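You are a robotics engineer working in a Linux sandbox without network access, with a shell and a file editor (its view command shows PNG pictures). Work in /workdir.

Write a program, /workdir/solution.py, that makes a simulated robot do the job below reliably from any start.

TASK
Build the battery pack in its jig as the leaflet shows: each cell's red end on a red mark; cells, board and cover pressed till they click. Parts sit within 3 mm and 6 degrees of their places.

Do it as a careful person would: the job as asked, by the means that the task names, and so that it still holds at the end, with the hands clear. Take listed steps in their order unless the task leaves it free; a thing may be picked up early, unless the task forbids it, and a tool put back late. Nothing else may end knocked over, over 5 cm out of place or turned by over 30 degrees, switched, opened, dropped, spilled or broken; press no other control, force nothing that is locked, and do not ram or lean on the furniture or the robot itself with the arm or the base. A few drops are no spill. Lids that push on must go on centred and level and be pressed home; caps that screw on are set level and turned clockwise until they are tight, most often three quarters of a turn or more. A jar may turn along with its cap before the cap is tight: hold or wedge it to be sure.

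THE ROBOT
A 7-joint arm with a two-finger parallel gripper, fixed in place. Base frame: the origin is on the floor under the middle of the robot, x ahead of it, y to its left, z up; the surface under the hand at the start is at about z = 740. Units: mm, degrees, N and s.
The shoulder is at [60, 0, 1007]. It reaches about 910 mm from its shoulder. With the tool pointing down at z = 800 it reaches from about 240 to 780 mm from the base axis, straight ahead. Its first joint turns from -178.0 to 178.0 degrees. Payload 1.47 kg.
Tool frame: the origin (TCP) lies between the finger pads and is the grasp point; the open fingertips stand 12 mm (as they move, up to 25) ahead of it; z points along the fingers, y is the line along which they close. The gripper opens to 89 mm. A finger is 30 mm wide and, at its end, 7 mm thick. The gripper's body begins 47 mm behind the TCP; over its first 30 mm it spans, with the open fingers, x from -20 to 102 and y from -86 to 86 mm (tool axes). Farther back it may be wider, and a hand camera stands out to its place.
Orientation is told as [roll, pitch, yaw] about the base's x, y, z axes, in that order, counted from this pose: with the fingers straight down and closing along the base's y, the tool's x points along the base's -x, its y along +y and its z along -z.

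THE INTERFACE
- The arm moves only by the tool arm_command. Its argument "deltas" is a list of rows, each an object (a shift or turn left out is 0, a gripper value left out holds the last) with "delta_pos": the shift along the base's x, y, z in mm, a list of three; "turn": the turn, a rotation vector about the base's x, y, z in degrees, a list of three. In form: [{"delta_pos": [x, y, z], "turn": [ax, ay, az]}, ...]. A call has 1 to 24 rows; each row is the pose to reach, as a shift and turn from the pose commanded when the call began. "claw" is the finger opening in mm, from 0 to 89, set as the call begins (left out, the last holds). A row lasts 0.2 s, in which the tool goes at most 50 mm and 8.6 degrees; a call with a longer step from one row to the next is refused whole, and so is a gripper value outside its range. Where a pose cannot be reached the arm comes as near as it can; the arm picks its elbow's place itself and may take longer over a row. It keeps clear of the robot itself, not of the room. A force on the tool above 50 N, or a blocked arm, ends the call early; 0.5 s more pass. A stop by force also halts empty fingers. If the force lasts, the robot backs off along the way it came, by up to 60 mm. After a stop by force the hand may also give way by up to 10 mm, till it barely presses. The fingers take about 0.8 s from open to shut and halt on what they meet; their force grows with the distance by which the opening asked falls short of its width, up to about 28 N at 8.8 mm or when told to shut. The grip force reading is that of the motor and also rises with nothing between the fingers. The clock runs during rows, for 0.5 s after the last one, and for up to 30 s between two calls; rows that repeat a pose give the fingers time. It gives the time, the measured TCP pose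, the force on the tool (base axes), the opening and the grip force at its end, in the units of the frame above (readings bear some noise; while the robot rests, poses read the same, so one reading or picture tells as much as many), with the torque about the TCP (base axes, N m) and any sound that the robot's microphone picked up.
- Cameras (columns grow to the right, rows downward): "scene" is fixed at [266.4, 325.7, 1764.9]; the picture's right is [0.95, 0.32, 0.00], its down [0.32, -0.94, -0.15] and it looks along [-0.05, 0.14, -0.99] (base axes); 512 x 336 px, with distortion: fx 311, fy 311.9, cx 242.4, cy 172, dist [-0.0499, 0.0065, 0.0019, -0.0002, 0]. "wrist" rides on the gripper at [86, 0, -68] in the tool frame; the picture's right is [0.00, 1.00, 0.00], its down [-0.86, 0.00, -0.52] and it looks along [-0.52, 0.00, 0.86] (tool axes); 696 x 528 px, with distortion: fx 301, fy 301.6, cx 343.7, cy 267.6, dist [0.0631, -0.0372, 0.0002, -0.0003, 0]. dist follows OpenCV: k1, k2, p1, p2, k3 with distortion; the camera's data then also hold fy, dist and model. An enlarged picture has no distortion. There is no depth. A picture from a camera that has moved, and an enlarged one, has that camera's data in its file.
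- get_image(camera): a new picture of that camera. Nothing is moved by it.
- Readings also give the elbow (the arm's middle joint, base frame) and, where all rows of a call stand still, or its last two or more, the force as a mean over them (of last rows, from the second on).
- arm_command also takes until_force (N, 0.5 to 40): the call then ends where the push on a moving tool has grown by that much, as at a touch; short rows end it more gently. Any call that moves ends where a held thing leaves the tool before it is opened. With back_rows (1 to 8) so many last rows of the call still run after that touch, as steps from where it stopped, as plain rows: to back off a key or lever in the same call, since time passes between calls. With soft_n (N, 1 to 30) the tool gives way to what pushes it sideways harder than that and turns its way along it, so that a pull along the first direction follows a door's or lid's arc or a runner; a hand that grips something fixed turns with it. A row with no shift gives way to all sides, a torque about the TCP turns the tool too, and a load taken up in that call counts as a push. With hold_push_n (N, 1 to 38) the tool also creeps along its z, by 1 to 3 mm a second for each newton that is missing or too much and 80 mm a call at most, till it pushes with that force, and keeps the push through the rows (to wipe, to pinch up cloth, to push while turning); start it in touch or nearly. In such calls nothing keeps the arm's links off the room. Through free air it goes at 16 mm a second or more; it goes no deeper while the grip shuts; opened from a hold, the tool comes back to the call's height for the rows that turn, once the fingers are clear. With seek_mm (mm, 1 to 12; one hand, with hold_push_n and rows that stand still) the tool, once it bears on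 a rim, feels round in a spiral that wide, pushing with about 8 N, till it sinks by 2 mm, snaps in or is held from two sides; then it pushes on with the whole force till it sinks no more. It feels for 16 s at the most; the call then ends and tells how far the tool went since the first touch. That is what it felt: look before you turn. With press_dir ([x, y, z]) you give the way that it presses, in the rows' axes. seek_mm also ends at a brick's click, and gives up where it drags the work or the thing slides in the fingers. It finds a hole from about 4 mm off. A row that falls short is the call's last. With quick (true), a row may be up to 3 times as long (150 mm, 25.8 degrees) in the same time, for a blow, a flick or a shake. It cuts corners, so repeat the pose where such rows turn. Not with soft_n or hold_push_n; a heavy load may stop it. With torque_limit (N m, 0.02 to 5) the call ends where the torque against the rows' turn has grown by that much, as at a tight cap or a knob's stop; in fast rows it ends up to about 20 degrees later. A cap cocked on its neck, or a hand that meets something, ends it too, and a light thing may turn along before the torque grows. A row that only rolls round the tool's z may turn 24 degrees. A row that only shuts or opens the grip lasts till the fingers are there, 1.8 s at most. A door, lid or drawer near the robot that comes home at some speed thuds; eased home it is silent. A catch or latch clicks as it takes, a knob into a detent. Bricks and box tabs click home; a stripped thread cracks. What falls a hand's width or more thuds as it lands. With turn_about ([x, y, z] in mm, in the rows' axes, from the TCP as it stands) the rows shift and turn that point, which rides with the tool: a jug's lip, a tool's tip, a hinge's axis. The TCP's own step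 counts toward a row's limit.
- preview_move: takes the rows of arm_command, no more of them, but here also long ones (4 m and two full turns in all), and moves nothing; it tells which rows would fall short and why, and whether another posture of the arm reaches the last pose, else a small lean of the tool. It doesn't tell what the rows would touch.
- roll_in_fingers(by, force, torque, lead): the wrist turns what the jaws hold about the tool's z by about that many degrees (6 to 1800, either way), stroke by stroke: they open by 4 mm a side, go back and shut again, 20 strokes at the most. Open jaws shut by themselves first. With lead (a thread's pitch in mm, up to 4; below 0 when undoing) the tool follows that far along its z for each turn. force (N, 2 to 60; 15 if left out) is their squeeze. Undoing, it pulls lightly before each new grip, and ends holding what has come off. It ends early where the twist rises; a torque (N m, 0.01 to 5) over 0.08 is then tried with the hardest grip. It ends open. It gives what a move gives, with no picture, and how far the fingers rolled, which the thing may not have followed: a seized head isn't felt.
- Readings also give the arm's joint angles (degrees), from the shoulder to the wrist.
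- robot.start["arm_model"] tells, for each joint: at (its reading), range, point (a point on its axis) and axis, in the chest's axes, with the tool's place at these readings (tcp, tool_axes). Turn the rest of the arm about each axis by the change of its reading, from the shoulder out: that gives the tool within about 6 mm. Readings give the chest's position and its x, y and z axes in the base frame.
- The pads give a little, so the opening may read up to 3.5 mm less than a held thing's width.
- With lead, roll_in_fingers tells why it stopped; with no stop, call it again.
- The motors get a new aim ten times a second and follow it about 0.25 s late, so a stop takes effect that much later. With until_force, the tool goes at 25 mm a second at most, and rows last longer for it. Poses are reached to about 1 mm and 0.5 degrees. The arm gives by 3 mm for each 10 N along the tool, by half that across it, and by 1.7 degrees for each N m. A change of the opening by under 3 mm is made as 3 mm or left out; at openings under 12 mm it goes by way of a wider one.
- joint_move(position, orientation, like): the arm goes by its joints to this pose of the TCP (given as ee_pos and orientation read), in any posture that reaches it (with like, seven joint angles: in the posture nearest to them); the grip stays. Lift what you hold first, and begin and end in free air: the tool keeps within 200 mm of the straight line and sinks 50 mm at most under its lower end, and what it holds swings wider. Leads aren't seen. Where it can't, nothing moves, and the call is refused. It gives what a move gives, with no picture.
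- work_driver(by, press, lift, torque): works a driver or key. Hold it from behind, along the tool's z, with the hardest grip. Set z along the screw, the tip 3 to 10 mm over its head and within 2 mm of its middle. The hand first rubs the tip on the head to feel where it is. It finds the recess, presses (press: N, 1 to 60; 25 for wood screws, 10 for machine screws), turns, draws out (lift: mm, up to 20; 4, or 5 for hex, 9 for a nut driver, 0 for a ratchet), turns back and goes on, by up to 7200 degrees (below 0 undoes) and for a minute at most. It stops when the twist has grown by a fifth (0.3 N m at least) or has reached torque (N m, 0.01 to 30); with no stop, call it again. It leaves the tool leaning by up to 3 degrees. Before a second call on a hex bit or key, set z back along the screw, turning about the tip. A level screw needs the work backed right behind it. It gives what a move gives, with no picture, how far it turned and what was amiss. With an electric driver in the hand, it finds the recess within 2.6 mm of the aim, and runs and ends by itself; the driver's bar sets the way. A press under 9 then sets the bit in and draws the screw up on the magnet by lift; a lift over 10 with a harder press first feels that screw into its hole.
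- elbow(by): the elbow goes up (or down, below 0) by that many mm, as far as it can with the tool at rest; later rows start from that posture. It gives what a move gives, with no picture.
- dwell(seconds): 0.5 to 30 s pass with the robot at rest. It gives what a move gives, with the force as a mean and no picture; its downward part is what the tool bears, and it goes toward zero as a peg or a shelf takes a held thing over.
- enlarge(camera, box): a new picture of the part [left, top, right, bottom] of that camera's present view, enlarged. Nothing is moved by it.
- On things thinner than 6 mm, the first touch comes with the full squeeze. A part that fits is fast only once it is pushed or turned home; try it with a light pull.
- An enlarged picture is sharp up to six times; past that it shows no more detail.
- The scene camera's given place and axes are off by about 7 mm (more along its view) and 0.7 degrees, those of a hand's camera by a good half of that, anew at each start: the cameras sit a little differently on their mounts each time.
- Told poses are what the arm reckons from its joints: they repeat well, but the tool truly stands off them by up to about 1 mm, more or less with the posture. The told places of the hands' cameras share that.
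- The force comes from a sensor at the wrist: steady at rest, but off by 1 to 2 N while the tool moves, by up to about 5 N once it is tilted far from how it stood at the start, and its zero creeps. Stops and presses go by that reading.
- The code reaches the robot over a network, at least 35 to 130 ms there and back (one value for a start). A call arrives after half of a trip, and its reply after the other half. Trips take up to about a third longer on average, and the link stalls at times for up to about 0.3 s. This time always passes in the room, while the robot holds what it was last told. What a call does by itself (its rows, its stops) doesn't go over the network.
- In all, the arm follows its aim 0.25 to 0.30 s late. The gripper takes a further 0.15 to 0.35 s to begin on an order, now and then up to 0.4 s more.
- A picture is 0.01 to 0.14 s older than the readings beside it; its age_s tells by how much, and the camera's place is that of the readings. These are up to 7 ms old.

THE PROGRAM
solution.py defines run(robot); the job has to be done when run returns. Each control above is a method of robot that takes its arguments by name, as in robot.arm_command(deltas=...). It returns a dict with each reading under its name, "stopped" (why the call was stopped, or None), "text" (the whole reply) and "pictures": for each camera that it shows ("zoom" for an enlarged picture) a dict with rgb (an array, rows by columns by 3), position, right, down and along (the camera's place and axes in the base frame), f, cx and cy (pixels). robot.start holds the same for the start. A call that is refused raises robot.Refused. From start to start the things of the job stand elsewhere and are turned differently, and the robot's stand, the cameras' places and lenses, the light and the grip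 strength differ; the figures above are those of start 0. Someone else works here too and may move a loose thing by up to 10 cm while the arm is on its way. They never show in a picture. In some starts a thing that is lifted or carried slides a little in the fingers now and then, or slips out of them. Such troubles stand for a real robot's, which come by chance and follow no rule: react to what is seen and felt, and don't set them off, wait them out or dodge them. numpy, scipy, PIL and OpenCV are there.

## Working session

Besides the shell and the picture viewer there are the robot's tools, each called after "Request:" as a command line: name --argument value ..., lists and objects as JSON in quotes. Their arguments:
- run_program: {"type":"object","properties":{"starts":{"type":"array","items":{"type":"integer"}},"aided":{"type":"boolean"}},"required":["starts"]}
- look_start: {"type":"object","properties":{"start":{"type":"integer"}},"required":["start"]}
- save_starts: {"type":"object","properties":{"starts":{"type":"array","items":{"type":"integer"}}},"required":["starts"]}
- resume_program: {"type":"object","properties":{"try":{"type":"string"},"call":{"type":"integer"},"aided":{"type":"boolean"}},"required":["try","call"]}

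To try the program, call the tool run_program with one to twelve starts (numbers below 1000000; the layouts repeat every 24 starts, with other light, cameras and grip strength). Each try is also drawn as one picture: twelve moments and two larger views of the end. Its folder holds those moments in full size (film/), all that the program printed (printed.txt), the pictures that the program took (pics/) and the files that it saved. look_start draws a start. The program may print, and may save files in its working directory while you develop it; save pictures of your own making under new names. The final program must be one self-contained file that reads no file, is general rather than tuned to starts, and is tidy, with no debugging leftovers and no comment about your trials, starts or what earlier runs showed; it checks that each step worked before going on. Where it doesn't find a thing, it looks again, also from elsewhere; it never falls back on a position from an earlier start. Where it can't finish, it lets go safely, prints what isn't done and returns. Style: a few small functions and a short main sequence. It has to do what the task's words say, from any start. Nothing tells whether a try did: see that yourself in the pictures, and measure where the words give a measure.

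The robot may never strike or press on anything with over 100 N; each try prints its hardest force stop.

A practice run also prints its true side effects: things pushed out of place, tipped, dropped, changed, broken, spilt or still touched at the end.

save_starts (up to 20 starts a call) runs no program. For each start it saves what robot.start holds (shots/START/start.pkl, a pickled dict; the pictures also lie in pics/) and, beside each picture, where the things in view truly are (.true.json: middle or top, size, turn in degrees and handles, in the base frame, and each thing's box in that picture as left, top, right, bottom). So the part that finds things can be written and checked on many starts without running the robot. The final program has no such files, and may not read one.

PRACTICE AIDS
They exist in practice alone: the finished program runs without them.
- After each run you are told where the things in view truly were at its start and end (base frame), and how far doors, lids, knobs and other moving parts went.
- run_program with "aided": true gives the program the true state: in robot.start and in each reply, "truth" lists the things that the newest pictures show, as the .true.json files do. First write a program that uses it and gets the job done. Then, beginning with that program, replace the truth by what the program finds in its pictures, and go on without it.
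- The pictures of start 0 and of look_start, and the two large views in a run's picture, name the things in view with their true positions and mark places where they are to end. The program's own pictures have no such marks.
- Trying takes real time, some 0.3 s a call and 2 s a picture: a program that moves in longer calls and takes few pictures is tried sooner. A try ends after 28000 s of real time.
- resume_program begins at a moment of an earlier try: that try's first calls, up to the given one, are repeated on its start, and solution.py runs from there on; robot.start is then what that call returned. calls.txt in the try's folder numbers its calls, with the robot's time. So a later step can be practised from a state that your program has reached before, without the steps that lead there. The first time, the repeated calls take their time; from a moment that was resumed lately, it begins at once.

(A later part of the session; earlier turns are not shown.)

```bash
cd /workdir; cat src/a_core.py src/b_models.py
```

```text
"""Builds the battery pack in its jig: shell, four contact plates, six cells, board, cover.

Poses are 4 x 4 matrices in the base frame; lengths are in mm and angles in degrees.
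"""
from dataclasses import dataclass
from itertools import product

import cv2
import numpy as np
from scipy.optimize import least_squares
from scipy.spatial import ConvexHull
from scipy.spatial.transform import Rotation

BENCH_Z = 740.0
SHOULDER = np.array([60.0, 0.0, 1007.0])
UP = np.array([0.0, 0.0, 1.0])
DOWNWARD = np.diag([-1.0, 1.0, -1.0, 1.0])


class Trouble(Exception):
    """A step did not work as it should."""


# ---------------------------------------------------------------- poses

def pose(position=(0, 0, 0), yaw=0.0, lean=(0, 0, 0)):
    """A turn about z, then a lean (rotation vector), then a shift."""
    result = np.eye(4)
    result[:3, :3] = (Rotation.from_rotvec(lean, degrees=True)
                      * Rotation.from_rotvec(UP * yaw, degrees=True)).as_matrix()
    result[:3, 3] = position
    return result


def split(matrix):
    """The position, yaw and lean that pose() would take to give this matrix."""
    axis = np.cross(UP, matrix[:3, 2])
    sine = np.linalg.norm(axis)
    lean = axis * np.degrees(np.arctan2(sine, matrix[2, 2])) / max(sine, 1e-9)
    level = pose(lean=-lean) @ matrix
    return matrix[:3, 3].copy(), np.degrees(np.arctan2(level[1, 0], level[0, 0])), lean


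def shift(x=0.0, y=0.0, z=0.0):
    return pose((x, y, z))


def inverse(matrix):
    return np.linalg.inv(matrix)


def carry(matrix, points):
    return np.asarray(points, float) @ matrix[:3, :3].T + matrix[:3, 3]


def rotation_between(start, end):
    return Rotation.from_matrix(end[:3, :3] @ start[:3, :3].T).as_rotvec(degrees=True)


def apart(one, other):
    """The distance and the angle between two poses."""
    return np.linalg.norm(one[:3, 3] - other[:3, 3]), np.linalg.norm(rotation_between(one, other))


def wrap(angle):
    return (angle + 180) % 360 - 180


def azimuth(point):
    return np.degrees(np.arctan2(point[1] - SHOULDER[1], point[0] - SHOULDER[0]))


def raised(matrix, height):
    return shift(z=height - matrix[2, 3]) @ matrix


def fingertip(opening):
    """How far the fingertips stand ahead of the TCP."""
    return np.interp(opening, [0, 6, 13, 25, 30, 40, 57, 70, 89],
                     [24.8, 25.2, 25.5, 25.5, 25.2, 24.4, 22, 19, 12.2])


# ---------------------------------------------------------------- the arm

class Arm:
    """Moves the tool to absolute poses and keeps the latest readings."""

    def __init__(self, robot):
        self.robot, self.reading, self.snaps = robot, robot.start, 0
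        self.aim = self.tool

    @property
    def tool(self):
        result = shift(*self.reading["ee_pos"])
        result[:3, :3] = Rotation.from_euler("xyz", self.reading["orientation"], degrees=True).as_matrix()
        return result @ DOWNWARD

    @property
    def opening(self):
        return self.reading["gripper_width"]

    def command(self, rows, **options):
        self.reading = self.robot.arm_command(deltas=rows, **options)
        self.snaps += any(word in str(self.reading.get("heard")) for word in ("snap", "click"))
        return self.reading["stopped"]

    def twist_to(self, goal):
        """The turn about the vertical that leaves the last joint nearest its middle, and that joint's angle."""
        here = self.reading["joint angles"][6] + wrap(azimuth(goal[:3, 3]) - azimuth(self.aim[:3, 3]))
        joint = wrap(here - split(goal @ DOWNWARD)[1] + split(self.aim @ DOWNWARD)[1])
        return here - joint, joint

    def path(self, goal, step):
        (start, yaw, lean), (end, _, end_lean) = split(self.aim @ DOWNWARD), split(goal @ DOWNWARD)
        twist = self.twist_to(goal)[0]
        if abs(wrap(twist)) < 20:
            twist = wrap(twist)
        count = max(np.linalg.norm(end - start) / step, np.hypot(twist, np.linalg.norm(end_lean - lean)) / 7.5, 1)
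        return [pose(start + t * (end - start), yaw + t * twist, lean + t * (end_lean - lean)) @ DOWNWARD
                for t in np.linspace(0, 1, int(np.ceil(count)) + 1)[1:]]

    def rows(self, poses):
        return [{"delta_pos": (p[:3, 3] - self.aim[:3, 3]).tolist(), "turn": rotation_between(self.aim, p).tolist()}
                for p in poses]

    def follow(self, poses, **options):
        """Runs through the poses; tells why it was stopped, if it was."""
        for first in range(0, len(poses), 22):
            part = poses[first:first + 22]
            stopped = self.command(self.rows(part), **options)
            if stopped:
                line = part[-1][:3, 3] - self.aim[:3, 3]
                gone = (self.tool[:3, 3] - self.aim[:3, 3]) @ line / max(line @ line, 1e-6)
                on_line = shift(*(gone * line)) @ self.aim
                self.aim = on_line if max(apart(on_line, self.tool)) < 2.5 else self.tool
                return stopped
            self.aim = part[-1]
        return None

    def move(self, goal, step=40, settle=0, **options):
        """A move through free air."""
        for _ in range(3):
            stopped = self.follow(self.path(goal, step) + [goal] * settle, **options)
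            if stopped:
                raise Trouble("a move was stopped: " + stopped)
            if max(apart(self.tool, goal)) < 2:
                drift = 0.3 * (self.tool[:3, 3] - goal[:3, 3])
                self.aim = shift(*drift) @ goal @ pose(lean=0.3 * goal[:3, :3].T @ rotation_between(goal, self.tool))
                return
            self.aim = self.tool
        raise Trouble("a pose is out of reach")

    def touch(self, goal, force=4, step=3):
        """Goes toward the goal till something resists; tells whether something did."""
        return bool(self.follow(self.path(goal, step), until_force=force))

    def grip(self, opening):
        self.command([{"delta_pos": [0, 0, 0]}], claw=float(opening))

    def reaches(self, *goals):
        poses = [p for goal in goals for p in self.path(goal, 1000)[2::3] + [goal]]
        return "would fall short" not in self.robot.preview_move(deltas=self.rows(poses[-24:]))

    def unwind(self, goal):
        """Goes to the goal by the joints, ending with the elbow straight above the arm."""
        heading = azimuth(goal[:3, 3])
        like = [heading, 0, 0, 110, 0, 75, wrap(heading - split(goal @ DOWNWARD)[1] - 180)]
        angles = Rotation.from_matrix((goal @ DOWNWARD)[:3, :3]).as_euler("xyz", degrees=True)
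        self.reading = self.robot.joint_move(position=goal[:3, 3].tolist(), orientation=angles.tolist(),
                                             like=[float(angle) for angle in like])
        self.aim = self.tool


# ---------------------------------------------------------------- what things look like

# Ranges of log(red / green), log(blue / green), log brightness (once the mat reads MAT) and local contrast.
MAT = np.log([76.0, 100.0, 86.0])
COLOURS = {
    "red": ((0.35, 9), (-0.6, 9), (-9, 9)),
    "teal": ((-9, -0.48), (-0.3, 9), (-9, 9)),
    "green": ((-9, -0.45), (-9, -0.3), (-9, 9)),
    "gold": ((-0.12, 0.6), (-9, -0.38), (-9, 9)),
    "brass": ((-0.12, 9), (-9, -0.45)),
    "grey": ((-0.13, 0.3), (-0.3, 0.3), (-0.4, 9)),
    "white": ((-0.13, 0.3), (-0.3, 0.3), (0.05, 9)),
    "dark": ((-0.2, 0.4), (-0.3, 0.4), (-9, -0.1)),
    "shiny": ((-0.2, 0.35), (-0.5, 0.3), (-0.6, 9), (0.03, 9)),
}


def box(colour, x, y, z):
    """A convex body is a colour (None if it only stands in the way) and its corners."""
    return colour, np.array(list(product(x, y, z)), float)


def rod(colour, x, radius, y=0.0, z=0.0):
    angles = np.radians(np.arange(5, 360, 10))
    return colour, np.array([(end, y + radius * np.cos(a), z + radius * np.sin(a)) for end in x for a in angles])


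def span(middle, half):
    return middle - half, middle + half


def basin(x, y, floor, rim, height):
    """A floor with a rim of that width and height round it; x and y are half its length and width."""
    return ([box(None, (-x, x), (-y, y), (0, floor))]
            + [box(None, (-x, x), (side * y, side * (y - rim)), (0, height)) for side in SIDES]
            + [box(None, (side * x, side * (x - rim)), (-y, y), (0, height)) for side in SIDES])


def tray(x, y, fittings=()):
    return [box("grey", (-x, x), (-y, y), (0, 7))], basin(x, y, 4, 3.5, 7) + list(fittings)


def top_points(corners):
    """Points on the top of a box."""
    low, high = corners.min(axis=0), corners.max(axis=0)
    x, y = (np.linspace(low[k], high[k], int((high[k] - low[k]) / 2.5) + 2) for k in (0, 1))
    return np.array(list(product(x, y, high[2:])))


class Model:
    """The bodies that a thing is seen by and those that the hand has to avoid.

    height is that of its origin over the bench; freedom tells how far it may lie from a first estimate.
    """

    def __init__(self, name, look, bulk=(), height=0, cues=None, freedom=(3, 3, 0.3, 0.1, 0.1, 2)):
        self.name, self.look, self.bulk, self.height, self.freedom = name, look, bulk, height, freedom
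        self.cues = cues or {colour for colour, _ in look if colour}
        self.faces = [ConvexHull(corners).equations if np.linalg.matrix_rank(corners - corners[0], 0.01) == 3
                      else None for _, corners in look]
        self.corners = np.vstack([corners for _, corners in look])
        self.size = np.abs(self.corners).max(axis=0)
        self.tops = np.vstack([np.zeros((0, 3))] + [top_points(corners) for _, corners in bulk])

    def among(self, others):
        """This model, partly hidden by other models at the given poses in its frame."""
        screens = [(None, carry(where, corners)) for model, where in others for _, corners in model.bulk]
        return Model(self.name, self.look + screens, (), self.height, self.cues, self.freedom)


SIDES = (-1, 1)
SLOTS = (-103.5, -34.5, 34.5, 103.5)
BAYS = [(x, y) for y in (16.5, -16.5) for x in (-69, 0, 69)]
SOCKETS = [(x, 32.5) for x in (-63, -21, 21, 63)]

BRACKETS = [box("gold", (i * x, i * 120.2), (j * y, j * 36.2), (0, 7))
            for i in SIDES for j in SIDES for x, y in ((113.2, 13), (97, 29.2))]
JIG = Model("jig", BRACKETS, BRACKETS + [box(None, (-132, 132), (-46, 46), (-12, 0))], 12)

MARKS = [box("red", span(x + 20.85, 7.2), span(y, 6.25), (2.6,)) for x, y in BAYS]
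PLUSES = [box("white", span(x + 20.85, i), span(y, j), (2.6,)) for x, y in BAYS for i, j in ((4, 1.1), (1.1, 4))]
WALLS = box("dark", (-112.5, 112.5), (-28.5, 28.5), (0, 11))
PINS = [box(None, span(side * 42, 2.5), (-2.5, 2.5), (0, 24)) for side in SIDES]
MINUSES = [box("white", span(x - 20.15, 4), span(y, 1.1), (2.6,)) for x, y in BAYS]
CLIPS = [box(None, span(x, 16.5), (-6.5, 6.5), (0, 11)) for x in SLOTS]
SHELL = Model("shell", MARKS + PLUSES + MINUSES + [WALLS], basin(112.5, 28.5, 2.5, 2, 11) + CLIPS + PINS, 4,
              ["red", "dark"], (3, 3, 2, 0.3, 0.3, 2))
PRINT = Model("marks", MARKS + PLUSES, cues=["red"], freedom=(5, 5, 5, 1, 1, 2))

DISCS = [rod("brass", (i * 1.2,), 4.5, j * 16.5, 8.8) for i in SIDES for j in SIDES]
SHEET = box(None, (-1, 1), (-25.7, 25.7), (0, 17))
PLATE = Model("contact plate", DISCS + [SHEET], [SHEET], 4, freedom=(3, 3, 0.5, 0.3, 3, 2))
TOPPLED = pose((-8.5, 0, 1.2), lean=(0, 90, 0))
FALLEN = Model("fallen plate", [(colour or "grey", carry(TOPPLED, corners)) for colour, corners in PLATE.look],
               cues=["brass"], freedom=(4, 4, 6, 15, 15, 5))
RIDGE = Model("top of a plate", [box("shiny", (-1, 1), (-25.7, 25.7), (17,))])

CAN = [rod("teal", (-32.1, 21.9), 9.1), rod("red", (21.9, 31.9), 9.1)]
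CELL = Model("cell", CAN, [box(None, span(0, 32.5), span(0, 9), span(0, 9))], 11, freedom=(3, 3, 4, 0.01, 6, 3))

STRIPS = [box("green", x, (-6.5, 6.5), (0, 1.6)) for x in ((-65, -1), (29, 65))]
CONNECTOR = box("grey", (-1, 29), (-6.3, 6.3), (1.6, 13))
CHIPS = [box("dark", span(x, 3.5), (-3, 3), (1.6, 2.6)) for x in (-56.2, -28.2, -16.2, 55)]
CONTACTS = [box("dark", span(14 + 3.5 * k, 0.5), (-4, 4), (13,)) for k in range(-3, 4)]
BOARD = Model("board", STRIPS + [CONNECTOR] + CHIPS + CONTACTS, STRIPS + [CONNECTOR], 2, ["green"],
              (4, 4, 6, 8, 8, 3))

LID = box("dark", (-112.5, 112.5), (-28.5, 28.5), (0, 15))
COVER = Model("cover", [LID, box("white", (-100.5, -16), (-20, 20), (15,))], [LID], 4, freedom=(3, 3, 2, 0.3, 0.3, 2))

SHELL_TRAY = Model("shell tray", *tray(125, 88))
PEGS = [box(None, span(x + i * 24, 2), span(y + j * 11, 1.5), (0, 14))
        for x in (-50, 50) for y in (-52, 0, 52) for i in SIDES for j in SIDES]
CELL_TRAY = Model("cell tray", *tray(108, 88, PEGS))
HOLDERS = ([box(None, span(x, 4), span(y, 29), (0, 10)) for x, y in SOCKETS]
           + [box(None, span(side * 22, 6), span(-41, 6), (0, 12)) for side in SIDES])
PLATE_TRAY = Model("plate tray", *tray(85, 73, HOLDERS))
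LEAFLET = Model("leaflet", [box("grey", (-210, 210), (0, 40), (0,))])
PAGE = Model("page", [("grey", np.array([(x, z / 2, z) for x in (-210, 210) for z in (0, 120)], float))],
             freedom=(40, 5, 0.1, 0.5, 0.1, 3))


def hand(opening, margin=0.0):
    """The fingers and the gripper's body in the tool's frame, as boxes."""
    inner, tip = opening / 2, fingertip(opening) + margin
    return [box(None, span(0, x + margin), (side * (inner - margin), side * (inner + thick + margin)), (tip - back, tip - ahead))
            for side in SIDES for x, thick, ahead, back in ((15, 7, 0, 12), (15, 10, 12, 22), (16, 22, 22, 45),
                                                            (18, 42, 45, 75))]
```

```bash
cd /workdir; cat src/c_view.py src/d_grasps.py
```

```text
# ---------------------------------------------------------------- seeing

class View:
    """A picture with its camera; mount is the correction to the camera's told pose."""

    def __init__(self, picture, mount=np.eye(4), mat=MAT, cover=()):
        self.rgb = cv2.GaussianBlur(np.float32(picture["rgb"]), (0, 0), 0.9)
        self.focal, self.centre = picture["f"], np.array([picture["cx"], picture["cy"]])
        self.distortion = picture.get("dist", [0, 0])[:2]
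        self.told = shift(*picture["position"])
        self.told[:3, :3] = np.transpose([picture["right"], picture["down"], picture["along"]])
        self.camera, self.mat, self.maps = self.told @ mount, mat, {}
        self.hidden = np.zeros(self.rgb.shape[:2], np.uint8)
        for corners in cover:
            cv2.fillConvexPoly(self.hidden, cv2.convexHull(np.int32(self.project(corners))), 1)

    def project(self, points):
        local = (np.asarray(points, float) - self.camera[:3, 3]) @ self.camera[:3, :3]
        flat = local[..., :2] / np.maximum(local[..., 2:], 1)
        radius = np.minimum((flat ** 2).sum(-1, keepdims=True), 2)
        return flat * (1 + self.distortion[0] * radius + self.distortion[1] * radius ** 2) * self.focal + self.centre

    def colour(self, name):
        """How well each pixel has this colour, from 0 to 1; NaN where the hand is in the way."""
        if name not in self.maps:
            red, green, blue = np.moveaxis(np.log(self.rgb + 4) - self.mat + MAT, -1, 0)
            light = (red + green + blue) / 3 - MAT.mean()
            values = red - green, blue - green, light, light - cv2.blur(light, (31, 31))
            inside = np.min([np.minimum(v - low, high - v) for v, (low, high) in zip(values, COLOURS[name])], axis=0)
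            self.maps[name] = np.float32(np.where(self.hidden, np.nan, np.clip(inside / 0.12 + 0.5, 0, 1)))
        return self.maps[name]

    def mat_pixels(self):
        red, green, blue = np.moveaxis(np.log(cv2.blur(self.rgb, (3, 3)) + 8), -1, 0)
        greenness = green - (red + blue) / 2
        return (greenness > np.percentile(greenness, 25) + 0.11) & (green - red > 0.03) & (green > 3.6)


def sample(image, pixels):
    """The image's values at these pixels; NaN outside it."""
    pixels = np.float32(np.clip(pixels, -9, 9999))
    return cv2.remap(np.float32(image), pixels[..., 0], pixels[..., 1], cv2.INTER_LINEAR, borderValue=(np.nan,) * 3)


def ground(frame, size, step, height=0.0):
    """A grid of points round the frame's origin."""
    x, y = np.meshgrid(*(np.arange(-(half // step), half // step + 1) * step for half in size))
    return carry(frame, np.dstack([x, y, np.full(x.shape, float(height))]))


def find_mat(view):
    """The bench's frame (origin at the mat's front right corner, y to the back) and the mat's width."""
    points = ground(shift(z=BENCH_Z), (1000, 1000), 3)
    mask = cv2.morphologyEx(np.uint8(sample(view.mat_pixels(), view.project(points)) > 0.5), cv2.MORPH_OPEN,
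                            np.ones((3, 3)))
    count, labels, stats, _ = cv2.connectedComponentsWithStats(cv2.dilate(mask, np.ones((19, 19))))
    if count < 2 or stats[1:, 4].max() < 5000:
        raise Trouble("the mat is not in sight")
    mat = points[(labels == 1 + stats[1:, 4].argmax()) & (mask > 0)]
    middle, _, angle = cv2.minAreaRect(np.float32(mat[:, :2]))
    outward = np.degrees(np.arctan2(middle[1], middle[0]))
    yaw = min(angle + 90 * np.arange(4), key=lambda a: abs(wrap(a + 80 - outward)))
    (left, front), (right, _) = np.percentile(carry(pose(yaw=-yaw), mat)[:, :2], [0.3, 99.7], axis=0)
    return pose(yaw=yaw) @ shift(right, front, BENCH_Z), right - left


def stencil(bodies, yaw, step, radius):
    """Weights that add up what lies in the bodies' footprints and take off what lies just around them."""
    inside = np.zeros((2 * radius + 1,) * 2, np.uint8)
    for corners in bodies:
        outline = cv2.convexHull(np.int32((carry(pose(yaw=yaw), corners)[:, :2] / step + radius) * 16))
        cv2.fillConvexPoly(inside, outline, 1, shift=4)
    ring = cv2.dilate(inside, np.ones((5, 5))) - inside
    inside -= cv2.erode(inside, np.ones((9, 9)), borderValue=0)
    return np.float32(inside / inside.sum() - ring / ring.sum())


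def search(views, model, frame, size, yaws=None, step=2.0):
    """Level poses of the model within size of the frame's origin with their scores (up to 1), best first."""
    radius = int(np.linalg.norm(model.corners[:, :2], axis=1).max() / step) + 4
    padded = [half + radius * step for half in size]
    layers = []
    for colour in model.cues:
        bodies = [corners for name, corners in model.look if name == colour and np.ptp(corners, axis=0).max() > 8.5]
        points = ground(frame, padded, step, (bodies[0][:, 2].mean() + bodies[0][:, 2].max()) / 2)
        seen = np.ma.masked_invalid([sample(view.colour(colour), view.project(points)) for view in views])
        layers.append((bodies, np.float32(seen.mean(axis=0).filled(0.4))))
    low, high = yaws or (-180, 180)
    angles = np.linspace(low, high, int((high - low) * radius / 100) + 2)
    best = best_yaw = -9
    for yaw in angles:
        score = np.prod([cv2.matchTemplate(image, stencil(bodies, yaw, step, radius), cv2.TM_CCORR).clip(0)
                         for bodies, image in layers], axis=0) ** (1 / len(layers))
        best, best_yaw = np.maximum(best, score), np.where(score > best, yaw, best_yaw)
    rows, columns = np.nonzero((best == cv2.dilate(np.float32(best), np.ones((9, 9)))) & (best > 0.15))
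    centre = (np.array(best.shape) - 1) / 2
    found = [(best[i, j], frame @ pose(((j - centre[1]) * step, (i - centre[0]) * step, 0), best_yaw[i, j]))
             for i, j in zip(rows, columns)]
    return sorted(found, key=lambda item: -item[0])[:30]


def blocked(points, eye, faces):
    """Which points the convex body with these faces hides from the eye."""
    gap, rate = points @ faces[:, :3].T + faces[:, 3] + 0.05, (eye - points) @ faces[:, :3].T
    with np.errstate(divide="ignore", invalid="ignore"):
        at = -gap / rate
    return np.where(rate < 0, at, 0).max(axis=1).clip(0) < np.where(rate >= 0, at, 1).min(axis=1)


def outline(view, model, where):
    """Points of the model on the outlines of its bodies, their outward normals in the picture, and their colours."""
    points, normals, colours = [], [], []
    for colour, corners in model.look:
        if colour:
            pixels = view.project(carry(where, corners))
            order = cv2.convexHull(np.float32(pixels), returnPoints=False)[:, 0]
            for i, j in zip(order, np.roll(order, -1)):
                length = np.linalg.norm(corners[j] - corners[i])
                count = int(np.clip(length / 1.5, 1, 20 + length / 8))
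                along = pixels[j] - pixels[i]
                points += [corners[i] + (corners[j] - corners[i]) * (k + 0.5) / count for k in range(count)]
                normals += [np.array([along[1], -along[0]]) / max(np.linalg.norm(along), 1e-9)] * count
                colours += [colour] * count
    points, eye = np.array(points), carry(inverse(where), view.camera[:3, 3])
    seen = np.ones(len(points), bool)
    for (_, corners), faces in zip(model.look, model.faces):
        if faces is not None and corners is not WALLS[1]:
            seen &= ~blocked(points, eye, faces)
    return points[seen], np.array(normals)[seen], np.array(colours)[seen]


def edges(view, model, where, reach):
    """For each outline point in sight: the point, its normal, the edge found within reach (NaN if none), mm a pixel."""
    points, normals, colours = outline(view, model, where)
    if not len(points):
        return points, normals, normals, np.zeros(0)
    placed = carry(where, points)
    scale = (placed - view.camera[:3, 3]) @ view.camera[:3, 2] / view.focal
    pixels, half = view.project(placed), int(max(reach / np.median(np.abs(scale)), 2)) + 3
    track = pixels[:, None] + np.arange(-half, half + 1)[:, None] * normals[:, None]
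    own = np.zeros(track.shape[:2])
    for colour in set(colours):
        own[colours == colour] = sample(view.colour(colour), track[colours == colour])
    rgb = sample(view.rgb, track)
    slope = np.nan_to_num(np.linalg.norm(rgb[:, 2:] - rgb[:, :-2], axis=2))
    change = np.nan_to_num(np.maximum(own[:, :-6], own[:, 1:-5]) - np.minimum(own[:, 6:], own[:, 5:-1]))
    peak = (slope[:, 2:-2] >= slope[:, 1:-3]) & (slope[:, 2:-2] >= slope[:, 3:-1])
    score = slope[:, 2:-2] * change * (change > 0.3) * peak * (1 - 0.5 * np.linspace(-1, 1, change.shape[1]) ** 2)
    best, each = score.argmax(axis=1), np.arange(len(points))
    before, at, after = (slope[each, best + k] for k in (1, 2, 3))
    offset = best + 3 - half + 0.5 * (after - before) / np.maximum(2 * at - before - after, 1e-6)
    found = np.where(score[each, best, None] > 2, pixels + offset[:, None] * normals, np.nan)
    seen = ~np.isnan(own[:, half - 3] + own[:, half + 3])
    return points[seen], normals[seen], found[seen], scale[seen]


def nudge(values):
    """A small change of pose: a shift and a rotation vector."""
    return pose(values[:3], lean=values[3:6])


def fit(views, model, guess, freedom, reaches=(4, 2, 1, 0.7)):
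    """The pose that lays the model's outlines on the edges seen, and the share of its outlines that were found.

    freedom tells how far the thing may be from the guess along and about its own axes.
    """
    values, freedom, misses = np.zeros(6), np.array(freedom, float), np.zeros(0)
    for reach in reaches:
        matches = [(view, *edges(view, model, guess @ nudge(values), reach)) for view in views]

        def offsets(trial):
            where = guess @ nudge(trial)
            return np.concatenate([((view.project(carry(where, points)) - found) * normals).sum(1)
                                   / np.maximum(1, 0.2 / scale) for view, points, normals, found, scale in matches])

        if np.isfinite(offsets(values)).sum() < 12:
            return guess, 0.0
        for _ in range(6):
            misses = offsets(values)
            good = np.isfinite(misses)
            slopes = np.transpose([(offsets(values + 0.01 * unit) - misses)[good] / 0.01 for unit in np.eye(6)])
            weights = 0.15 / (1 + (misses[good] / (1.2 * reach)) ** 2) ** 2
            values = values - np.linalg.solve(slopes.T * weights @ slopes + np.diag(freedom ** -2),
                                              slopes.T * weights @ misses[good] + values / freedom ** 2)
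    return guess @ nudge(values), np.sum(np.abs(misses) < 2) / max(len(misses), 40)


def calibrate(sightings, guess):
    """The correction to the camera's mount that makes the views agree on the shell, its pose, and the misfit."""
    spots = np.array([corners.mean(axis=0) for _, corners in MARKS])
    in_camera = [carry(inverse(view.camera) @ where, spots) for view, where in sightings]

    def misses(values):
        placed = carry(guess @ pose(values[6:9], values[9]), spots)
        errors = []
        for (view, _), seen in zip(sightings, in_camera):
            local = carry(inverse(view.told @ nudge(values)), placed)
            errors.append((local[:, :2] / local[:, 2:] * seen[:, 2:] - seen[:, :2]).ravel())
        return np.concatenate(errors + [values[:6] * [0.03, 0.03, 0.03, 0.2, 0.2, 0.2], [values[8] * 0.5]])

    result = least_squares(misses, np.zeros(10), loss="soft_l1", f_scale=0.3)
    return nudge(result.x), guess @ pose(result.x[6:9], result.x[9]), np.sqrt(np.mean(result.fun[:-7] ** 2))




# ---------------------------------------------------------------- ways to grip

class Grasp:
    """The tool's pose in a thing's frame, and the thing's pose in the shut hand.

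    low is the height of the fingertips' lowest edge in the thing's frame. A grasp that is not direct
    only serves to move the thing to where a better one can be had.
    """

    def __init__(self, spot, width, opening, yaw, low, offset, pitch, roll, cost, direct):
        level = shift(spot) @ pose(yaw=yaw)
        tips = shift(offset - pitch / 4, 0, low + 15 * abs(np.sin(np.radians(pitch))))
        tool = tips @ pose(lean=(0, pitch, 0)) @ shift(z=fingertip(width)) @ DOWNWARD
        self.tool, self.hold = level @ pose(lean=(roll, 0, 0)) @ tool, inverse(level @ tool)
        self.width, self.opening, self.low, self.direct = width, opening, low, direct
        self.cost = cost + 0.15 * (abs(offset) + abs(pitch) + abs(roll)) + 6 * (not direct)

    def clearance(self, points):
        """How near the fingers come to these points of the tool's frame as they go in and shut."""
        x, y, behind = np.abs(points[:, 0]), np.abs(points[:, 1]), fingertip(self.width) - points[:, 2]
        outside = self.opening / 2 + np.interp(behind, [0, 12, 22, 45, 75], [7, 7.5, 10, 22, 42])
        return np.max([x - 15, y - outside, self.width / 2 - y, -1.5 * behind], axis=0).min(initial=99)


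def grasps(spot, width, openings, yaws, lows, offsets=(0,), pitches=(0,), rolls=(0,), direct=lambda *_: True):
    """All combinations; the first opening and the first height cost least."""
    return [Grasp(spot, width, opening, yaw, low, offset, pitch, roll,
                  1.5 * (opening != openings[0]) + 0.5 * abs(low - lows[0]), direct(low, offset))
            for opening, yaw, low, offset, pitch, roll in product(openings, yaws, lows, offsets, pitches, rolls)]


ACROSS, LENGTHWISE = (0, 180), (90, -90)
PITCHES = (0, 8, -8, 16, -16, 23, -23, 30, -30)
GRASPS = {
    SHELL: grasps(0, 57, (72, 65), ACROSS, (3.5,), (0, 20, -20)),
    PLATE: grasps(0, 51, (62,), ACROSS, (7.5, 6), pitches=(0, -8, 8, -16, -21, -26)),
    CELL: (grasps(0, 18, (28, 23.5), ACROSS, (-4, -6), range(-20, 21, 4), PITCHES, (0, 9, -9),
                  direct=lambda low, offset: abs(offset) <= 8)
           + grasps(0, 65, (78, 72), LENGTHWISE, (-4, -6, -1), (0, 6, -6), PITCHES, direct=lambda *_: False)),
    BOARD: (grasps(14, 12.5, (28, 20), ACROSS, (3, 5.5), (0, 6, -6), PITCHES)
            + grasps(14, 30, (42, 37), LENGTHWISE, (4, 6.5), (0, 5, -5), PITCHES, (0, 8, -8), lambda *_: False)),
    COVER: grasps(0, 57, (72, 65), ACROSS, (4,), (0, 20, -20)),
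    FALLEN: (grasps(0, 51, (62, 57), ACROSS, (-1.5,), (0, 3, -3, 6, -6), (0, 20, 45), direct=lambda *_: False)
             + grasps(0, 17, (27, 23), LENGTHWISE, (-1.5,), range(-20, 21, 5), (0, 20, 45), direct=lambda *_: False)),
}
LAID_LOW = grasps(0, 51, (60,), (0,), (-0.7,), (16,), (68,))[0]


def hull(opening):
    """Points on the outside of the gripper's body, its camera and the wrist, in the tool's frame."""
    angles = np.radians(np.arange(0, 360, 30))
    return np.vstack([box(None, (-20, 20), span(0, opening / 2 + 42), (-47, -100))[1],
                      box(None, (102,), span(0, 48), (-47, -100))[1],
                      box(None, (-38, 38), span(0, 55), (-85, -150))[1],
                      [(48 * np.cos(a), 48 * np.sin(a), z) for a in angles for z in (-150, -290)]])


def stretch(tool):
    """How far from the shoulder the wrist has to be."""
    elbow_side = carry(tool, (0, 0, -247)) - SHOULDER
    along = elbow_side @ tool[:3, 2]
    return np.hypot(np.sqrt(elbow_side @ elbow_side - along ** 2) - 76, along)


def backed(tool, distance):
    return tool @ shift(z=-distance)
```

```bash
cd /workdir; cat src/e_bench.py
```

```text
# ---------------------------------------------------------------- the bench

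CARRY_Z = 835.0
BARRED = 1000.0
COUNTS = {JIG: 1, SHELL_TRAY: 1, CELL_TRAY: 1, PLATE_TRAY: 1, SHELL: 1, CELL: 6, BOARD: 1, COVER: 1}
TRAYS = (SHELL_TRAY, CELL_TRAY, PLATE_TRAY)


def level(where, height):
    return pose((where[0, 3], where[1, 3], height), split(where)[1])


def covers(model, where, other, margin=(0, 0)):
    """Whether the other pose's origin lies within the thing's footprint."""
    return np.all(np.abs((inverse(where) @ other)[:2, 3]) < model.size[:2] + margin)


class Bench:
    """The arm at its bench, and what it knows of the things there."""

    def __init__(self, arm):
        self.arm, self.mount, self.mat = arm, np.eye(4), MAT
        self.frame = self.width = self.page = None
        self.things = []        # (model, pose) of all that is not in the jig
        self.built = []         # (model, pose in the shell's frame) of what is
        self.play = np.eye(4)   # the shell's pose in the jig
        self.mistaken = []      # (model, pose) that a closer look did not bear out
        self.load = None        # what is in the hand
        self.surveys = self.sweeps = 0

    def poses(self, model):
        return [where for kind, where in self.things if kind is model]

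    def forget(self, model, where):
        self.things = [(kind, at) for kind, at in self.things if kind is not model or at is not where]

    def update(self, model, old, new):
        self.forget(model, old)
        self.things.append((model, new))
        return new

    @property
    def jig(self):
        if not self.poses(JIG):
            raise Trouble("the jig is not in sight")
        return self.poses(JIG)[0]

    @property
    def pack(self):
        return self.jig @ self.play

    def is_built(self, model, where):
        """Whether both ends of a thing seen there belong to parts that are already in the pack."""
        ends = [where @ shift(0.6 * side * model.size[0]) for side in SIDES]
        return all(any(kind is model and covers(model, self.pack @ seat, end, (5, 0)) for kind, seat in self.built)
                   for end in ends)

    def settled(self, model, where):
        """The pose of a thing if it lies flat on the mat or on a tray's floor."""
        on_tray = any(kind in TRAYS and covers(kind, at, where) for kind, at in self.things)
        return level(where, BENCH_Z + 4 * on_tray - model.corners[:, 2].min())

    def doubts(self, model, where):
        return sum(kind is model and apart(at, where)[0] < 12 for kind, at in self.mistaken)

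    def obstacles(self, target):
        """Points on the tops of all but the target, near it."""
        others = [(kind, where) for kind, where in self.things if where is not target]
        others += [(kind, self.pack @ seat) for kind, seat in self.built]
        points = np.vstack([carry(where, kind.tops) for kind, where in others]
                           + [ground(level(target, BENCH_Z), (70, 70), 3).reshape(-1, 3)])
        return points[np.linalg.norm(points[:, :2] - target[:2, 3], axis=1) < 80]

    def room(self, tool, opening):
        """How far the hand's body is from the wall, the leaflet, and what stands left of the mat."""
        points = carry(tool, hull(opening))
        x, _, z = carry(inverse(self.frame), points).T
        gaps = [-x, z - 15, np.maximum(x + self.width + 15, z - 125)]
        if self.page is not None:
            x, y, z = carry(inverse(self.page), points).T
            gaps.append(np.max([0.89 * (z / 2 - y), np.abs(x) - 230, z - 290], axis=0))
        return np.min(gaps)

    def strain(self, tool, opening):
        """0 for a pose that is easy to take, growing as it gets tight; over BARRED where it cannot be taken."""
        room, reach, last_joint = self.room(tool, opening), stretch(tool), abs(self.arm.twist_to(tool)[1])
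        return (max(22 - room, 0) ** 2 / 25 + max(reach - 615, 0) ** 2 / 40 + max(last_joint - 160, 0) / 4
                + BARRED * (room < 3 or reach > 645))

    def travel(self, goal, **options):
        """Rises, then goes to the goal; by way of the mat's middle if the straight way is too tight."""
        arm = self.arm
        if arm.aim[2, 3] < CARRY_Z - 5:
            arm.move(raised(arm.aim, CARRY_Z), 15)
        opening = max(arm.opening, options.get("claw", 0))
        way = [self.room(tool, opening) for tool in [arm.aim] + arm.path(goal, 20)]
        if min(way) < min(20, way[0] - 1, way[-1] - 1):
            for via in (arm.aim.copy(), goal.copy()):
                via[:3, 3] = carry(self.frame, (-self.width / 2, 190, max(via[2, 3], CARRY_Z) - BENCH_Z))
                arm.move(via)
        elif options.get("claw", 0) > arm.opening and self.room(arm.aim, opening) < 20:
            arm.move(goal)
        arm.move(goal, settle=2, **options)

    def view(self, points):
        """A picture from the hand's camera, enlarged to hold these points."""
        camera = self.arm.tool @ shift(86, 0, -68) @ pose(yaw=90, lean=(0, -31, 0))
        local = carry(inverse(camera), points)
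        pixels, size = local[:, :2] / np.maximum(local[:, 2:], 1) * 301, np.array([348, 264])
        half = np.clip((np.ptp(pixels, axis=0) / 2 / size).max(), 1 / 6, 1) * size
        middle = np.clip((pixels.max(axis=0) + pixels.min(axis=0)) / 2 + size, half, 2 * size - half)
        reply = self.arm.robot.enlarge(camera="wrist", box=[int(edge) for edge in np.r_[middle - half, middle + half]])
        fingers = [carry(self.arm.tool, corners) for _, corners in hand(self.arm.opening, 0.8)]
        return View(reply["pictures"]["zoom"], self.mount, self.mat, fingers)

    def view_of(self, model, where, margin):
        low, high = model.corners.min(axis=0), model.corners.max(axis=0)
        return self.view(carry(where, box(None, *zip(low - [margin, margin, 0], high + [margin, margin, 0]))[1]))

    def take_bearings(self):
        """Finds the mat from the fixed camera, then more exactly from the hand's."""
        arm = self.arm
        self.frame, self.width = find_mat(View(arm.robot.get_image(camera="scene")["pictures"]["scene"]))
        middle = self.frame @ shift(-self.width / 2)
        arm.move(shift(*(carry(middle, (0, 170, 340)) - arm.aim[:3, 3])) @ arm.aim)
        arm.unwind(middle @ pose((0, 170, 340), -90) @ DOWNWARD)
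        arm.move(middle @ pose((0, 200, 380), -90, (10, 0, 0)) @ DOWNWARD, settle=2, claw=89)
        self.frame, self.width = find_mat(View(arm.robot.get_image(camera="wrist")["pictures"]["wrist"]))

    def overviews(self):
        """Two pictures that cover the mat, from another place each time."""
        middle, views = self.frame @ shift(-self.width / 2), []
        side = (0, -70, 70)[self.surveys % 3]
        for y, z, lean, centre in ((200, 380, 10, 200), (300, 350, 22, 370)):
            self.travel(middle @ pose((side, y, z), -90, (lean, 0, 0)) @ DOWNWARD, claw=89)
            views.append(self.view(carry(middle, box(None, span(0, 365), span(centre, 230), (0,))[1])))
        if not self.surveys:
            self.mat = np.median(np.log(views[0].rgb + 4)[views[0].mat_pixels()], axis=0)
        for view in views:
            view.mat = self.mat
        self.surveys += 1
        return views

    def survey(self):
        """Finds all that is not yet in the jig, the jig itself, the trays and the leaflet."""
        views, half = self.overviews(), self.width / 2
        for _, where in search(views, LEAFLET, self.frame @ shift(-half, 480), (half, 150), (-30, 30), 4)[:1]:
            self.page = fit(views, PAGE, where, PAGE.freedom, (50, 25, 8, 4))[0]
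        self.things = []
        for model, count in COUNTS.items():
            count -= sum(kind is model for kind, _ in self.built)
            if count:
                self.things += [(model, where) for where in self.pick_out(views, model, count)]
        sockets = SOCKETS[sum(kind is PLATE for kind, _ in self.built):]
        self.things += [(PLATE, where @ shift(x, y, 4)) for where in self.poses(PLATE_TRAY) for x, y in sockets]

    def pick_out(self, views, model, count):
        """The likeliest poses of so many things of one kind."""
        frame, found = self.frame @ shift(-self.width / 2, 250, model.height), []
        yaws, step = ((-90, 90), 3) if model in (JIG, *TRAYS) else (None, 2)
        for score, where in search(views, model, frame, (self.width / 2 + 20, 280), yaws, step):
            if len(found) < count + 3 and not self.is_built(model, where):
                where, share = fit(views, model, where, model.freedom, (5, 3, 2))
                found.append((score + share - 0.4 * self.doubts(model, where), where))
        chosen = []
        for _, where in sorted(found, key=lambda item: -item[0]):
            if all(apart(where, other)[0] > 14 for other in chosen):
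                chosen.append(where)
        return chosen[:count]

    def find_plate(self):
        """Looks over the mat piece by piece, from the jig outward, for a plate that has left its socket."""
        known = self.poses(PLATE)[1:] + [self.pack @ seat for kind, seat in self.built if kind is PLATE]
        tiles = [self.frame @ shift(x, y, 10) for x in np.arange(-80, -self.width, -130) for y in (70, 200, 330, 440)]
        best, best_share = None, 0.38
        for tile in sorted(tiles, key=lambda at: apart(at, self.jig @ shift(80))[0]):
            look = tile @ pose((0, 0, 130), 180 * (self.sweeps % 2)) @ DOWNWARD
            if best_share < 0.58 and self.strain(look, 89) < 20:
                self.travel(look, claw=89)
                views = [self.view(carry(tile, box(None, span(0, 90), span(0, 90), (0,))[1]))]
                guesses = search(views, FALLEN, tile, (72, 72), (-90, 90), 1.5)[:5]
                for (_, guess), lean in product(guesses, (0, 45, -45, 85, -85)):
                    where, share = fit(views, FALLEN, guess @ pose(lean=(0, lean, 0)), FALLEN.freedom, (5, 3, 2, 1))
                    share -= 0.15 * self.doubts(FALLEN, where)
                    if share > best_share and not any(covers(PLATE, at, where, (4, -18)) for at in known):
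                        best, best_share = where, share
        self.sweeps += 1
        return best

    def locate(self, views, model, guess, lifts=(0,)):
        """The exact pose of a thing near the guess, and the share of its outlines that were found."""
        starts = [start for lift in lifts for _, start in
                  search(views, model, level(guess, BENCH_Z + model.height + lift), (22, 22), (-15, 15), 1.5)[:1]]
        fits = [fit(views, model, start, model.freedom, (5, 3, 2, 1, 0.7)) for start in [guess] + starts]
        where, share = max(fits, key=lambda item: item[1] * (not self.is_built(model, item[0])))
        flat = self.settled(model, where)
        if model is not PLATE and apart(flat, where)[0] < 2.6 and apart(flat, where)[1] < 3.5:
            where = fit(views, model, flat, (3, 3, 0.1, 0.01, 0.1, 3), (2, 1, 0.7))[0]
        return where, share

    def calibrate(self):
        """Finds how the hand's camera sits on its mount, from four views of the shell's marks."""
        if not self.poses(SHELL):
            raise Trouble("the shell is not in sight")
        shell, sightings = level(self.poses(SHELL)[0], BENCH_Z + SHELL.height), []
        for yaw, height, lean in ((-90, 930, 15), (180, 850, 0), (-90, 840, 0), (0, 850, 0)):
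            self.travel(level(shell, height) @ pose((21, 0, 0), yaw, (lean, 0, 0)) @ DOWNWARD)
            view = self.view_of(PRINT, shell, 14)
            for _, guess in search([view], PRINT, shell, (16, 16), (-3, 3), 1)[:1]:
                where, share = fit([view], PRINT, guess, PRINT.freedom)
                sightings += [(view, where)] * bool(share > 0.6)
        mount, _, misfit = calibrate(sightings, shell) if len(sightings) == 4 else (None, None, np.inf)
        if misfit > 0.4:
            self.mistaken.append((SHELL, self.poses(SHELL)[0]))
            raise Trouble("the views of the shell do not agree")
        self.mount = mount

    def inspect(self):
        """Measures the jig and the shell in it anew."""
        old = self.jig
        self.travel(level(old, 865) @ pose(yaw=-90) @ DOWNWARD, claw=89)
        view = self.view_of(JIG, old, 16)
        jig, share = self.locate([view], JIG.among(self.built), old)
        if share < 0.5:
            raise Trouble("the jig is not where it was")
        self.update(JIG, old, jig)
        if self.built:
            pack, share = fit([view], PRINT.among(self.built[1:]), self.pack, (1, 1, 0.05, 0.02, 0.02, 0.2), (1.5, 1, 0.7))
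            if share > 0.4:
                self.play = inverse(jig) @ pack
```

```bash
cd /workdir; cat src/f_job.py
```

```text
# ---------------------------------------------------------------- the job

STEPS = ([(SHELL, shift())] + [(PLATE, shift(x, 0, 2.5)) for x in SLOTS] + [(CELL, shift(x, y, 11.3)) for x, y in BAYS]
         + [(BOARD, shift(z=20.5)), (COVER, shift(z=11))])
PRESS_SPOTS = {CELL: (0, 0, 9.1), BOARD: (14, 0, 13), COVER: (-20, 0, 15)}
ASIDE = ((0, 0), (0, 0), (0.6, 0.4), (-0.6, -0.4), (0.6, -0.4), (-0.6, 0.4), (1.3, 0), (-1.3, 0), (0, 1), (0, -1))
LIFTS = {SHELL: (0, 10), PLATE: (), FALLEN: (0, 7, 14, 20, 26), CELL: (0, 8, 18), BOARD: (0, 4, 8, 13, 30),
         COVER: (0, 22)}


@dataclass
class Load:
    """A thing in the hand: where it came from, how it was gripped, and its pose in the tool's frame."""
    model: Model
    origin: np.ndarray
    grasp: Grasp
    hold: np.ndarray


def places(bench, model, seat):
    """The poses in which a part is rightly seated."""
    return [bench.pack @ seat @ pose(yaw=yaw) for yaw in (ACROSS if model is PLATE else (0,))]


def plan(bench, model, where, seat, failed, limit=BARRED, near=None):
    """The cost of the best grasp for a thing, and that grasp; None if none costs less than the limit."""
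    points, best = bench.obstacles(where), (limit, None)
    if model is FALLEN:
        points = points[carry(inverse(where), points)[:, 2] > 2.5]
    for grasp in sorted(GRASPS[model], key=lambda grasp: grasp.cost):
        if grasp.cost >= best[0]:
            break
        tool = where @ grasp.tool
        cost = grasp.cost + 40 * bench.doubts(model, where)
        cost += 0 if near is None else min(apart(tool, near)[1] / 15, 1.5)
        cost += sum(5 * np.exp(-sum(apart(tool, other)) / 8) for other in failed)
        cost += 1.5 * max(3 - grasp.clearance(carry(inverse(tool), points)), 0) ** 2
        if cost < best[0]:
            cost += max(bench.strain(backed(tool, back), grasp.opening) for back in (0, 100))
        if cost < best[0] and grasp.direct:
            cost += min(6, *(bench.strain(place @ inverse(grasp.hold), grasp.width + 9)
                             for place in places(bench, model, seat)))
        if cost < best[0]:
            best = cost, grasp
    return best


def choose(bench, model, candidates, seat, failed):
    """The pose of the thing that is easiest to take, and the grasp for it."""
    limit, choice = BARRED, None
    for where in candidates:
        cost, grasp = plan(bench, model, where, seat, failed, limit)
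        if grasp:
            limit, choice = cost, (where, grasp)
    if choice is None:
        raise Trouble(f"no {model.name} is in sight and in reach")
    return choice


def examine(bench, model, where, grasp):
    """Measures a thing from two places over its grasp; the hand ends at the lower one."""
    tool, views = where @ grasp.tool, []
    aside = min((backed(tool, 100) @ shift(y=55 * side) for side in SIDES),
                key=lambda look: bench.strain(look, grasp.opening) - bench.room(look, grasp.opening) / 1000)
    bench.travel(aside, claw=grasp.opening)
    views.append(bench.view_of(model, where, 22))
    bench.arm.move(backed(tool, 45), settle=2)
    views.append(bench.view_of(model, where, 22))
    found, share = bench.locate(views, model, where, LIFTS[model])
    if share < (0.38 if model is FALLEN else 0.45) or bench.is_built(model, found):
        bench.mistaken.append((model, where))
        raise Trouble(f"the {model.name} is not where it was seen")
    return bench.update(model, where, found)


def shut(bench, model, where, grasp):
    """Shuts the fingers on a thing, which becomes the hand's load."""
    arm = bench.arm
    arm.grip(grasp.width - 11)
    if not -2.5 < arm.opening - grasp.width < 1.5:
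        arm.grip(grasp.opening)
        raise Trouble(f"the fingers did not shut on the {model.name}")
    bench.forget(model, where)
    x, _, z = carry(inverse(arm.tool), (where @ grasp.tool)[:3, 3])
    bench.load = Load(model, where, grasp, shift(x, 0, z) @ grasp.hold)


def take(bench, model, candidates, seat, failed):
    """Chooses one of the things at these poses, measures it and grips it."""
    arm = bench.arm
    where, grasp = choose(bench, model, candidates, seat, failed)
    looked = where @ grasp.tool
    try:
        where = examine(bench, model, where, grasp)
        grasp = plan(bench, model, where, seat, failed, near=looked)[1] or grasp
    finally:
        failed.append(where @ grasp.tool)
    tool = where @ grasp.tool
    if max(apart(tool, looked)) > 15:
        bench.travel(backed(tool, 100), claw=grasp.opening)
    arm.move(backed(tool, 24), 15, settle=1, claw=grasp.opening)
    if arm.touch(tool, 5) and apart(arm.tool, tool)[0] > 2:
        raise Trouble(f"the fingers met something at the {model.name}")
    shut(bench, model, where, grasp)


def check_hold(bench):
    """Corrects the load's pose in the hand where a picture shows that it has slid."""
    load, tool = bench.load, bench.arm.tool
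    expected = tool @ load.hold
    view = bench.view_of(load.model, expected, 10)
    seen, share = fit([view], load.model, expected, (4, 1, 2, 0.5, 6, 0.5), (6, 4, 2, 1, 0.7))
    distance, angle = apart(seen, expected)
    if share > 0.4 and (distance > {CELL: 0, BOARD: 2.5}.get(load.model, 1.6) or angle > 3):
        load.hold = inverse(tool) @ seen


def lower(bench, goal, depth):
    """Lowers the hand from over the goal till it touches something or is so far below the goal."""
    bench.arm.move(shift(z=22) @ goal, 15)
    bench.arm.touch(shift(z=-depth) @ goal, 3, 1.5)


def let_go(bench):
    bench.arm.grip(bench.load.grasp.width + 9)
    bench.load = None
    bench.arm.move(shift(z=28) @ bench.arm.aim, 14)


def put_down(bench, where):
    model, goal = bench.load.model, where @ inverse(bench.load.hold)
    bench.travel(raised(goal, CARRY_Z))
    lower(bench, goal, 2)
    let_go(bench)
    bench.things.append((model, where))
    return where


def free_spot(bench):
    """The pose on the shell's tray that leaves the load farthest from all else and is easy to reach."""
    model = bench.load.model

    def crowding(where):
        points = carry(inverse(where), bench.obstacles(where))
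        gaps = np.abs(points[points[:, 2] > 5, :2]) - model.size[:2]
        return bench.strain(where @ inverse(bench.load.hold), 72) - gaps.max(axis=1).min(initial=25)

    spots = [level(at, BENCH_Z + 4) @ pose((x, y, 0), yaw) for at in bench.poses(SHELL_TRAY)
             for x in ((0,) if model in (SHELL, COVER) else (0, 45, -45)) for y in (44, -44) for yaw in ACROSS]
    if model is PLATE or not spots:
        return bench.load.origin
    return min(spots, key=crowding) @ shift(z=-model.corners[:, 2].min())


def empty_hand(bench):
    """Lays down what is still in the hand."""
    if bench.load and abs(bench.arm.opening - bench.load.grasp.width) < 3:
        put_down(bench, free_spot(bench))
    bench.load = None


def stand_up(bench, fallen, failed):
    """Carries a fallen plate to the shell's tray, takes it there with the hand laid low, and stands it on its edge."""
    lanes = [level(at, BENCH_Z + 4) @ shift(y=44 * side) for at in bench.poses(SHELL_TRAY) for side in SIDES]
    if not lanes:
        raise Trouble("there is no place to stand a plate up")
    lane = min(lanes, key=lambda at: np.sum(bench.obstacles(at)[:, 2] > BENCH_Z + 9))
    take(bench, FALLEN, [fallen], None, failed)
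    flat = put_down(bench, min((lane @ pose((-75, 0, 0), yaw) for yaw in ACROSS),
                               key=lambda at: bench.strain(at @ inverse(bench.load.hold), 60)))
    bench.forget(FALLEN, flat)
    flat = lane @ shift(-75)
    bench.travel(raised(flat @ LAID_LOW.tool, CARRY_Z), claw=LAID_LOW.opening)
    lower(bench, flat @ LAID_LOW.tool, 0)
    shut(bench, FALLEN, flat, LAID_LOW)
    bench.load = Load(PLATE, lane @ shift(60), LAID_LOW, bench.load.hold @ TOPPLED)
    return put_down(bench, bench.load.origin)


def next_plate(bench, failed):
    """Where the next plate stands: in its socket or, if it has left that, where it was found or stood up."""
    in_socket = bench.poses(PLATE)[:1]
    found = bench.find_plate() if any(bench.doubts(PLATE, where) for where in in_socket) else None
    if found is None:
        return in_socket
    if abs(found[2, 0]) < 0.9:
        return [stand_up(bench, found, failed)]
    return [found @ pose(yaw=180 * (found[2, 0] < 0)) @ TOPPLED]


def insert(bench, seat):
    """Lowers the load into its seat and lets go; tries a little aside where it bears on a rim."""
    load = bench.load
    place = min(places(bench, load.model, seat),
                key=lambda at: bench.strain(at @ inverse(load.hold), load.grasp.width + 9))
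    rest = max(11 - seat[2, 3] - load.grasp.low, 0) if bench.built else 0
    for x, y in ASIDE:
        bench.travel(raised(place @ inverse(load.hold), CARRY_Z))
        check_hold(bench)
        lower(bench, place @ shift(x, y) @ inverse(load.hold), -rest - 0.5 if rest > 0.5 else 1.5)
        if (bench.arm.tool @ load.hold - place)[2, 3] < rest + (2.6 if load.model is BOARD else 3):
            return let_go(bench)
    raise Trouble(f"the {load.model.name} does not go into its seat")


def press(bench, model, place, snaps):
    """Presses a seated part with the shut fingers, harder and harder, till it clicks."""
    arm = bench.arm
    goal = min((place @ pose(PRESS_SPOTS[model], yaw) @ shift(z=fingertip(0)) @ DOWNWARD for yaw in ACROSS),
               key=lambda tool: apart(tool, arm.aim)[1])
    arm.move(shift(z=12) @ goal, 15, settle=3, claw=0)
    arm.touch(shift(z=-6) @ goal, 3, 1.5)
    if abs((arm.tool - goal)[2, 3]) > 4:
        raise Trouble(f"the {model.name} does not lie in its seat")
    for force in (8, 12, 16, 20, 26, 32, 38):
        if arm.snaps == snaps:
            arm.command([{"delta_pos": [0, 0, 0]}] * 6, hold_push_n=force)
    arm.aim = arm.tool
    arm.follow([shift(z=height) @ arm.aim for height in (8, 20, 32)])
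    arm.aim = arm.tool
    if arm.snaps == snaps:
        raise Trouble(f"the {model.name} did not click")


def sits(bench, model, seat):
    """Looks closely, from either end if need be, whether the part lies in its seat."""
    place = bench.pack @ seat
    shown = (RIDGE if model is PLATE else model).among([(kind, inverse(seat) @ at) for kind, at in bench.built[1:]])
    looks = [level(place, place[2, 3] + 85) @ pose(yaw=yaw) @ DOWNWARD for yaw in ACROSS]
    for look in sorted(looks, key=lambda tool: bench.strain(tool, 89) + apart(tool, bench.arm.aim)[1] / 180):
        bench.travel(look, claw=89)
        seen, share = fit([bench.view_of(model, place, 12)], shown, place, (2, 2, 0.5, 0.5, 2, 2), (3, 2, 1, 0.7))
        distance, angle = apart(seen, place)
        if share > 0.35 and distance < 2.8 and angle < 5:
            return True
    return False


def bring(bench, model, seat, failed):
    """Fetches a part and lays it into its seat; one that can only be had awkwardly is laid down and taken anew."""
    take(bench, model, next_plate(bench, failed) if model is PLATE else bench.poses(model), seat, failed)
    if not bench.load.grasp.direct:
        take(bench, model, [put_down(bench, free_spot(bench))], seat, [])
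    insert(bench, seat)


def build(bench, model, seat, tries=9):
    """Does one step of the leaflet; after any trouble it looks at the whole bench anew and goes on from there."""
    failed, snaps = [], bench.arm.snaps
    for attempt in range(tries):
        try:
            if attempt:
                empty_hand(bench)
                bench.survey()
            bench.inspect()
            if not (failed and sits(bench, model, seat)):
                bring(bench, model, seat, failed)
            if model in PRESS_SPOTS and bench.arm.snaps == snaps:
                press(bench, model, bench.pack @ seat, snaps)
            if not sits(bench, model, seat):
                raise Trouble(f"the {model.name} is not seen in its seat")
            bench.built.append((model, seat))
            return
        except (Trouble, bench.arm.robot.Refused) as trouble:
            print("Trouble:", trouble)
    raise Trouble(f"the {model.name} could not be put in")


def prepare(bench, tries=4):
    """Finds the mat and the things on it, and calibrates the hand's camera."""
    for _ in range(tries):
        try:
            bench.take_bearings()
            bench.survey()
            bench.calibrate()
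            bench.survey()
            return
        except (Trouble, bench.arm.robot.Refused) as trouble:
            print("Trouble:", trouble)
    raise Trouble("the work place could not be made out")


def withdraw(bench):
    """Lays down what is still held and lifts the hand clear."""
    try:
        empty_hand(bench)
        bench.arm.move(raised(bench.arm.aim, max(bench.arm.aim[2, 3], CARRY_Z)), 15)
    except (Trouble, bench.arm.robot.Refused) as trouble:
        print("Trouble:", trouble)


def run(robot):
    bench = Bench(Arm(robot))
    try:
        prepare(bench)
        for model, seat in STEPS:
            build(bench, model, seat)
        print("The battery pack is built.")
    except Trouble:
        withdraw(bench)
        print("Not done:", ", ".join(model.name for model, _ in STEPS[len(bench.built):]))
```

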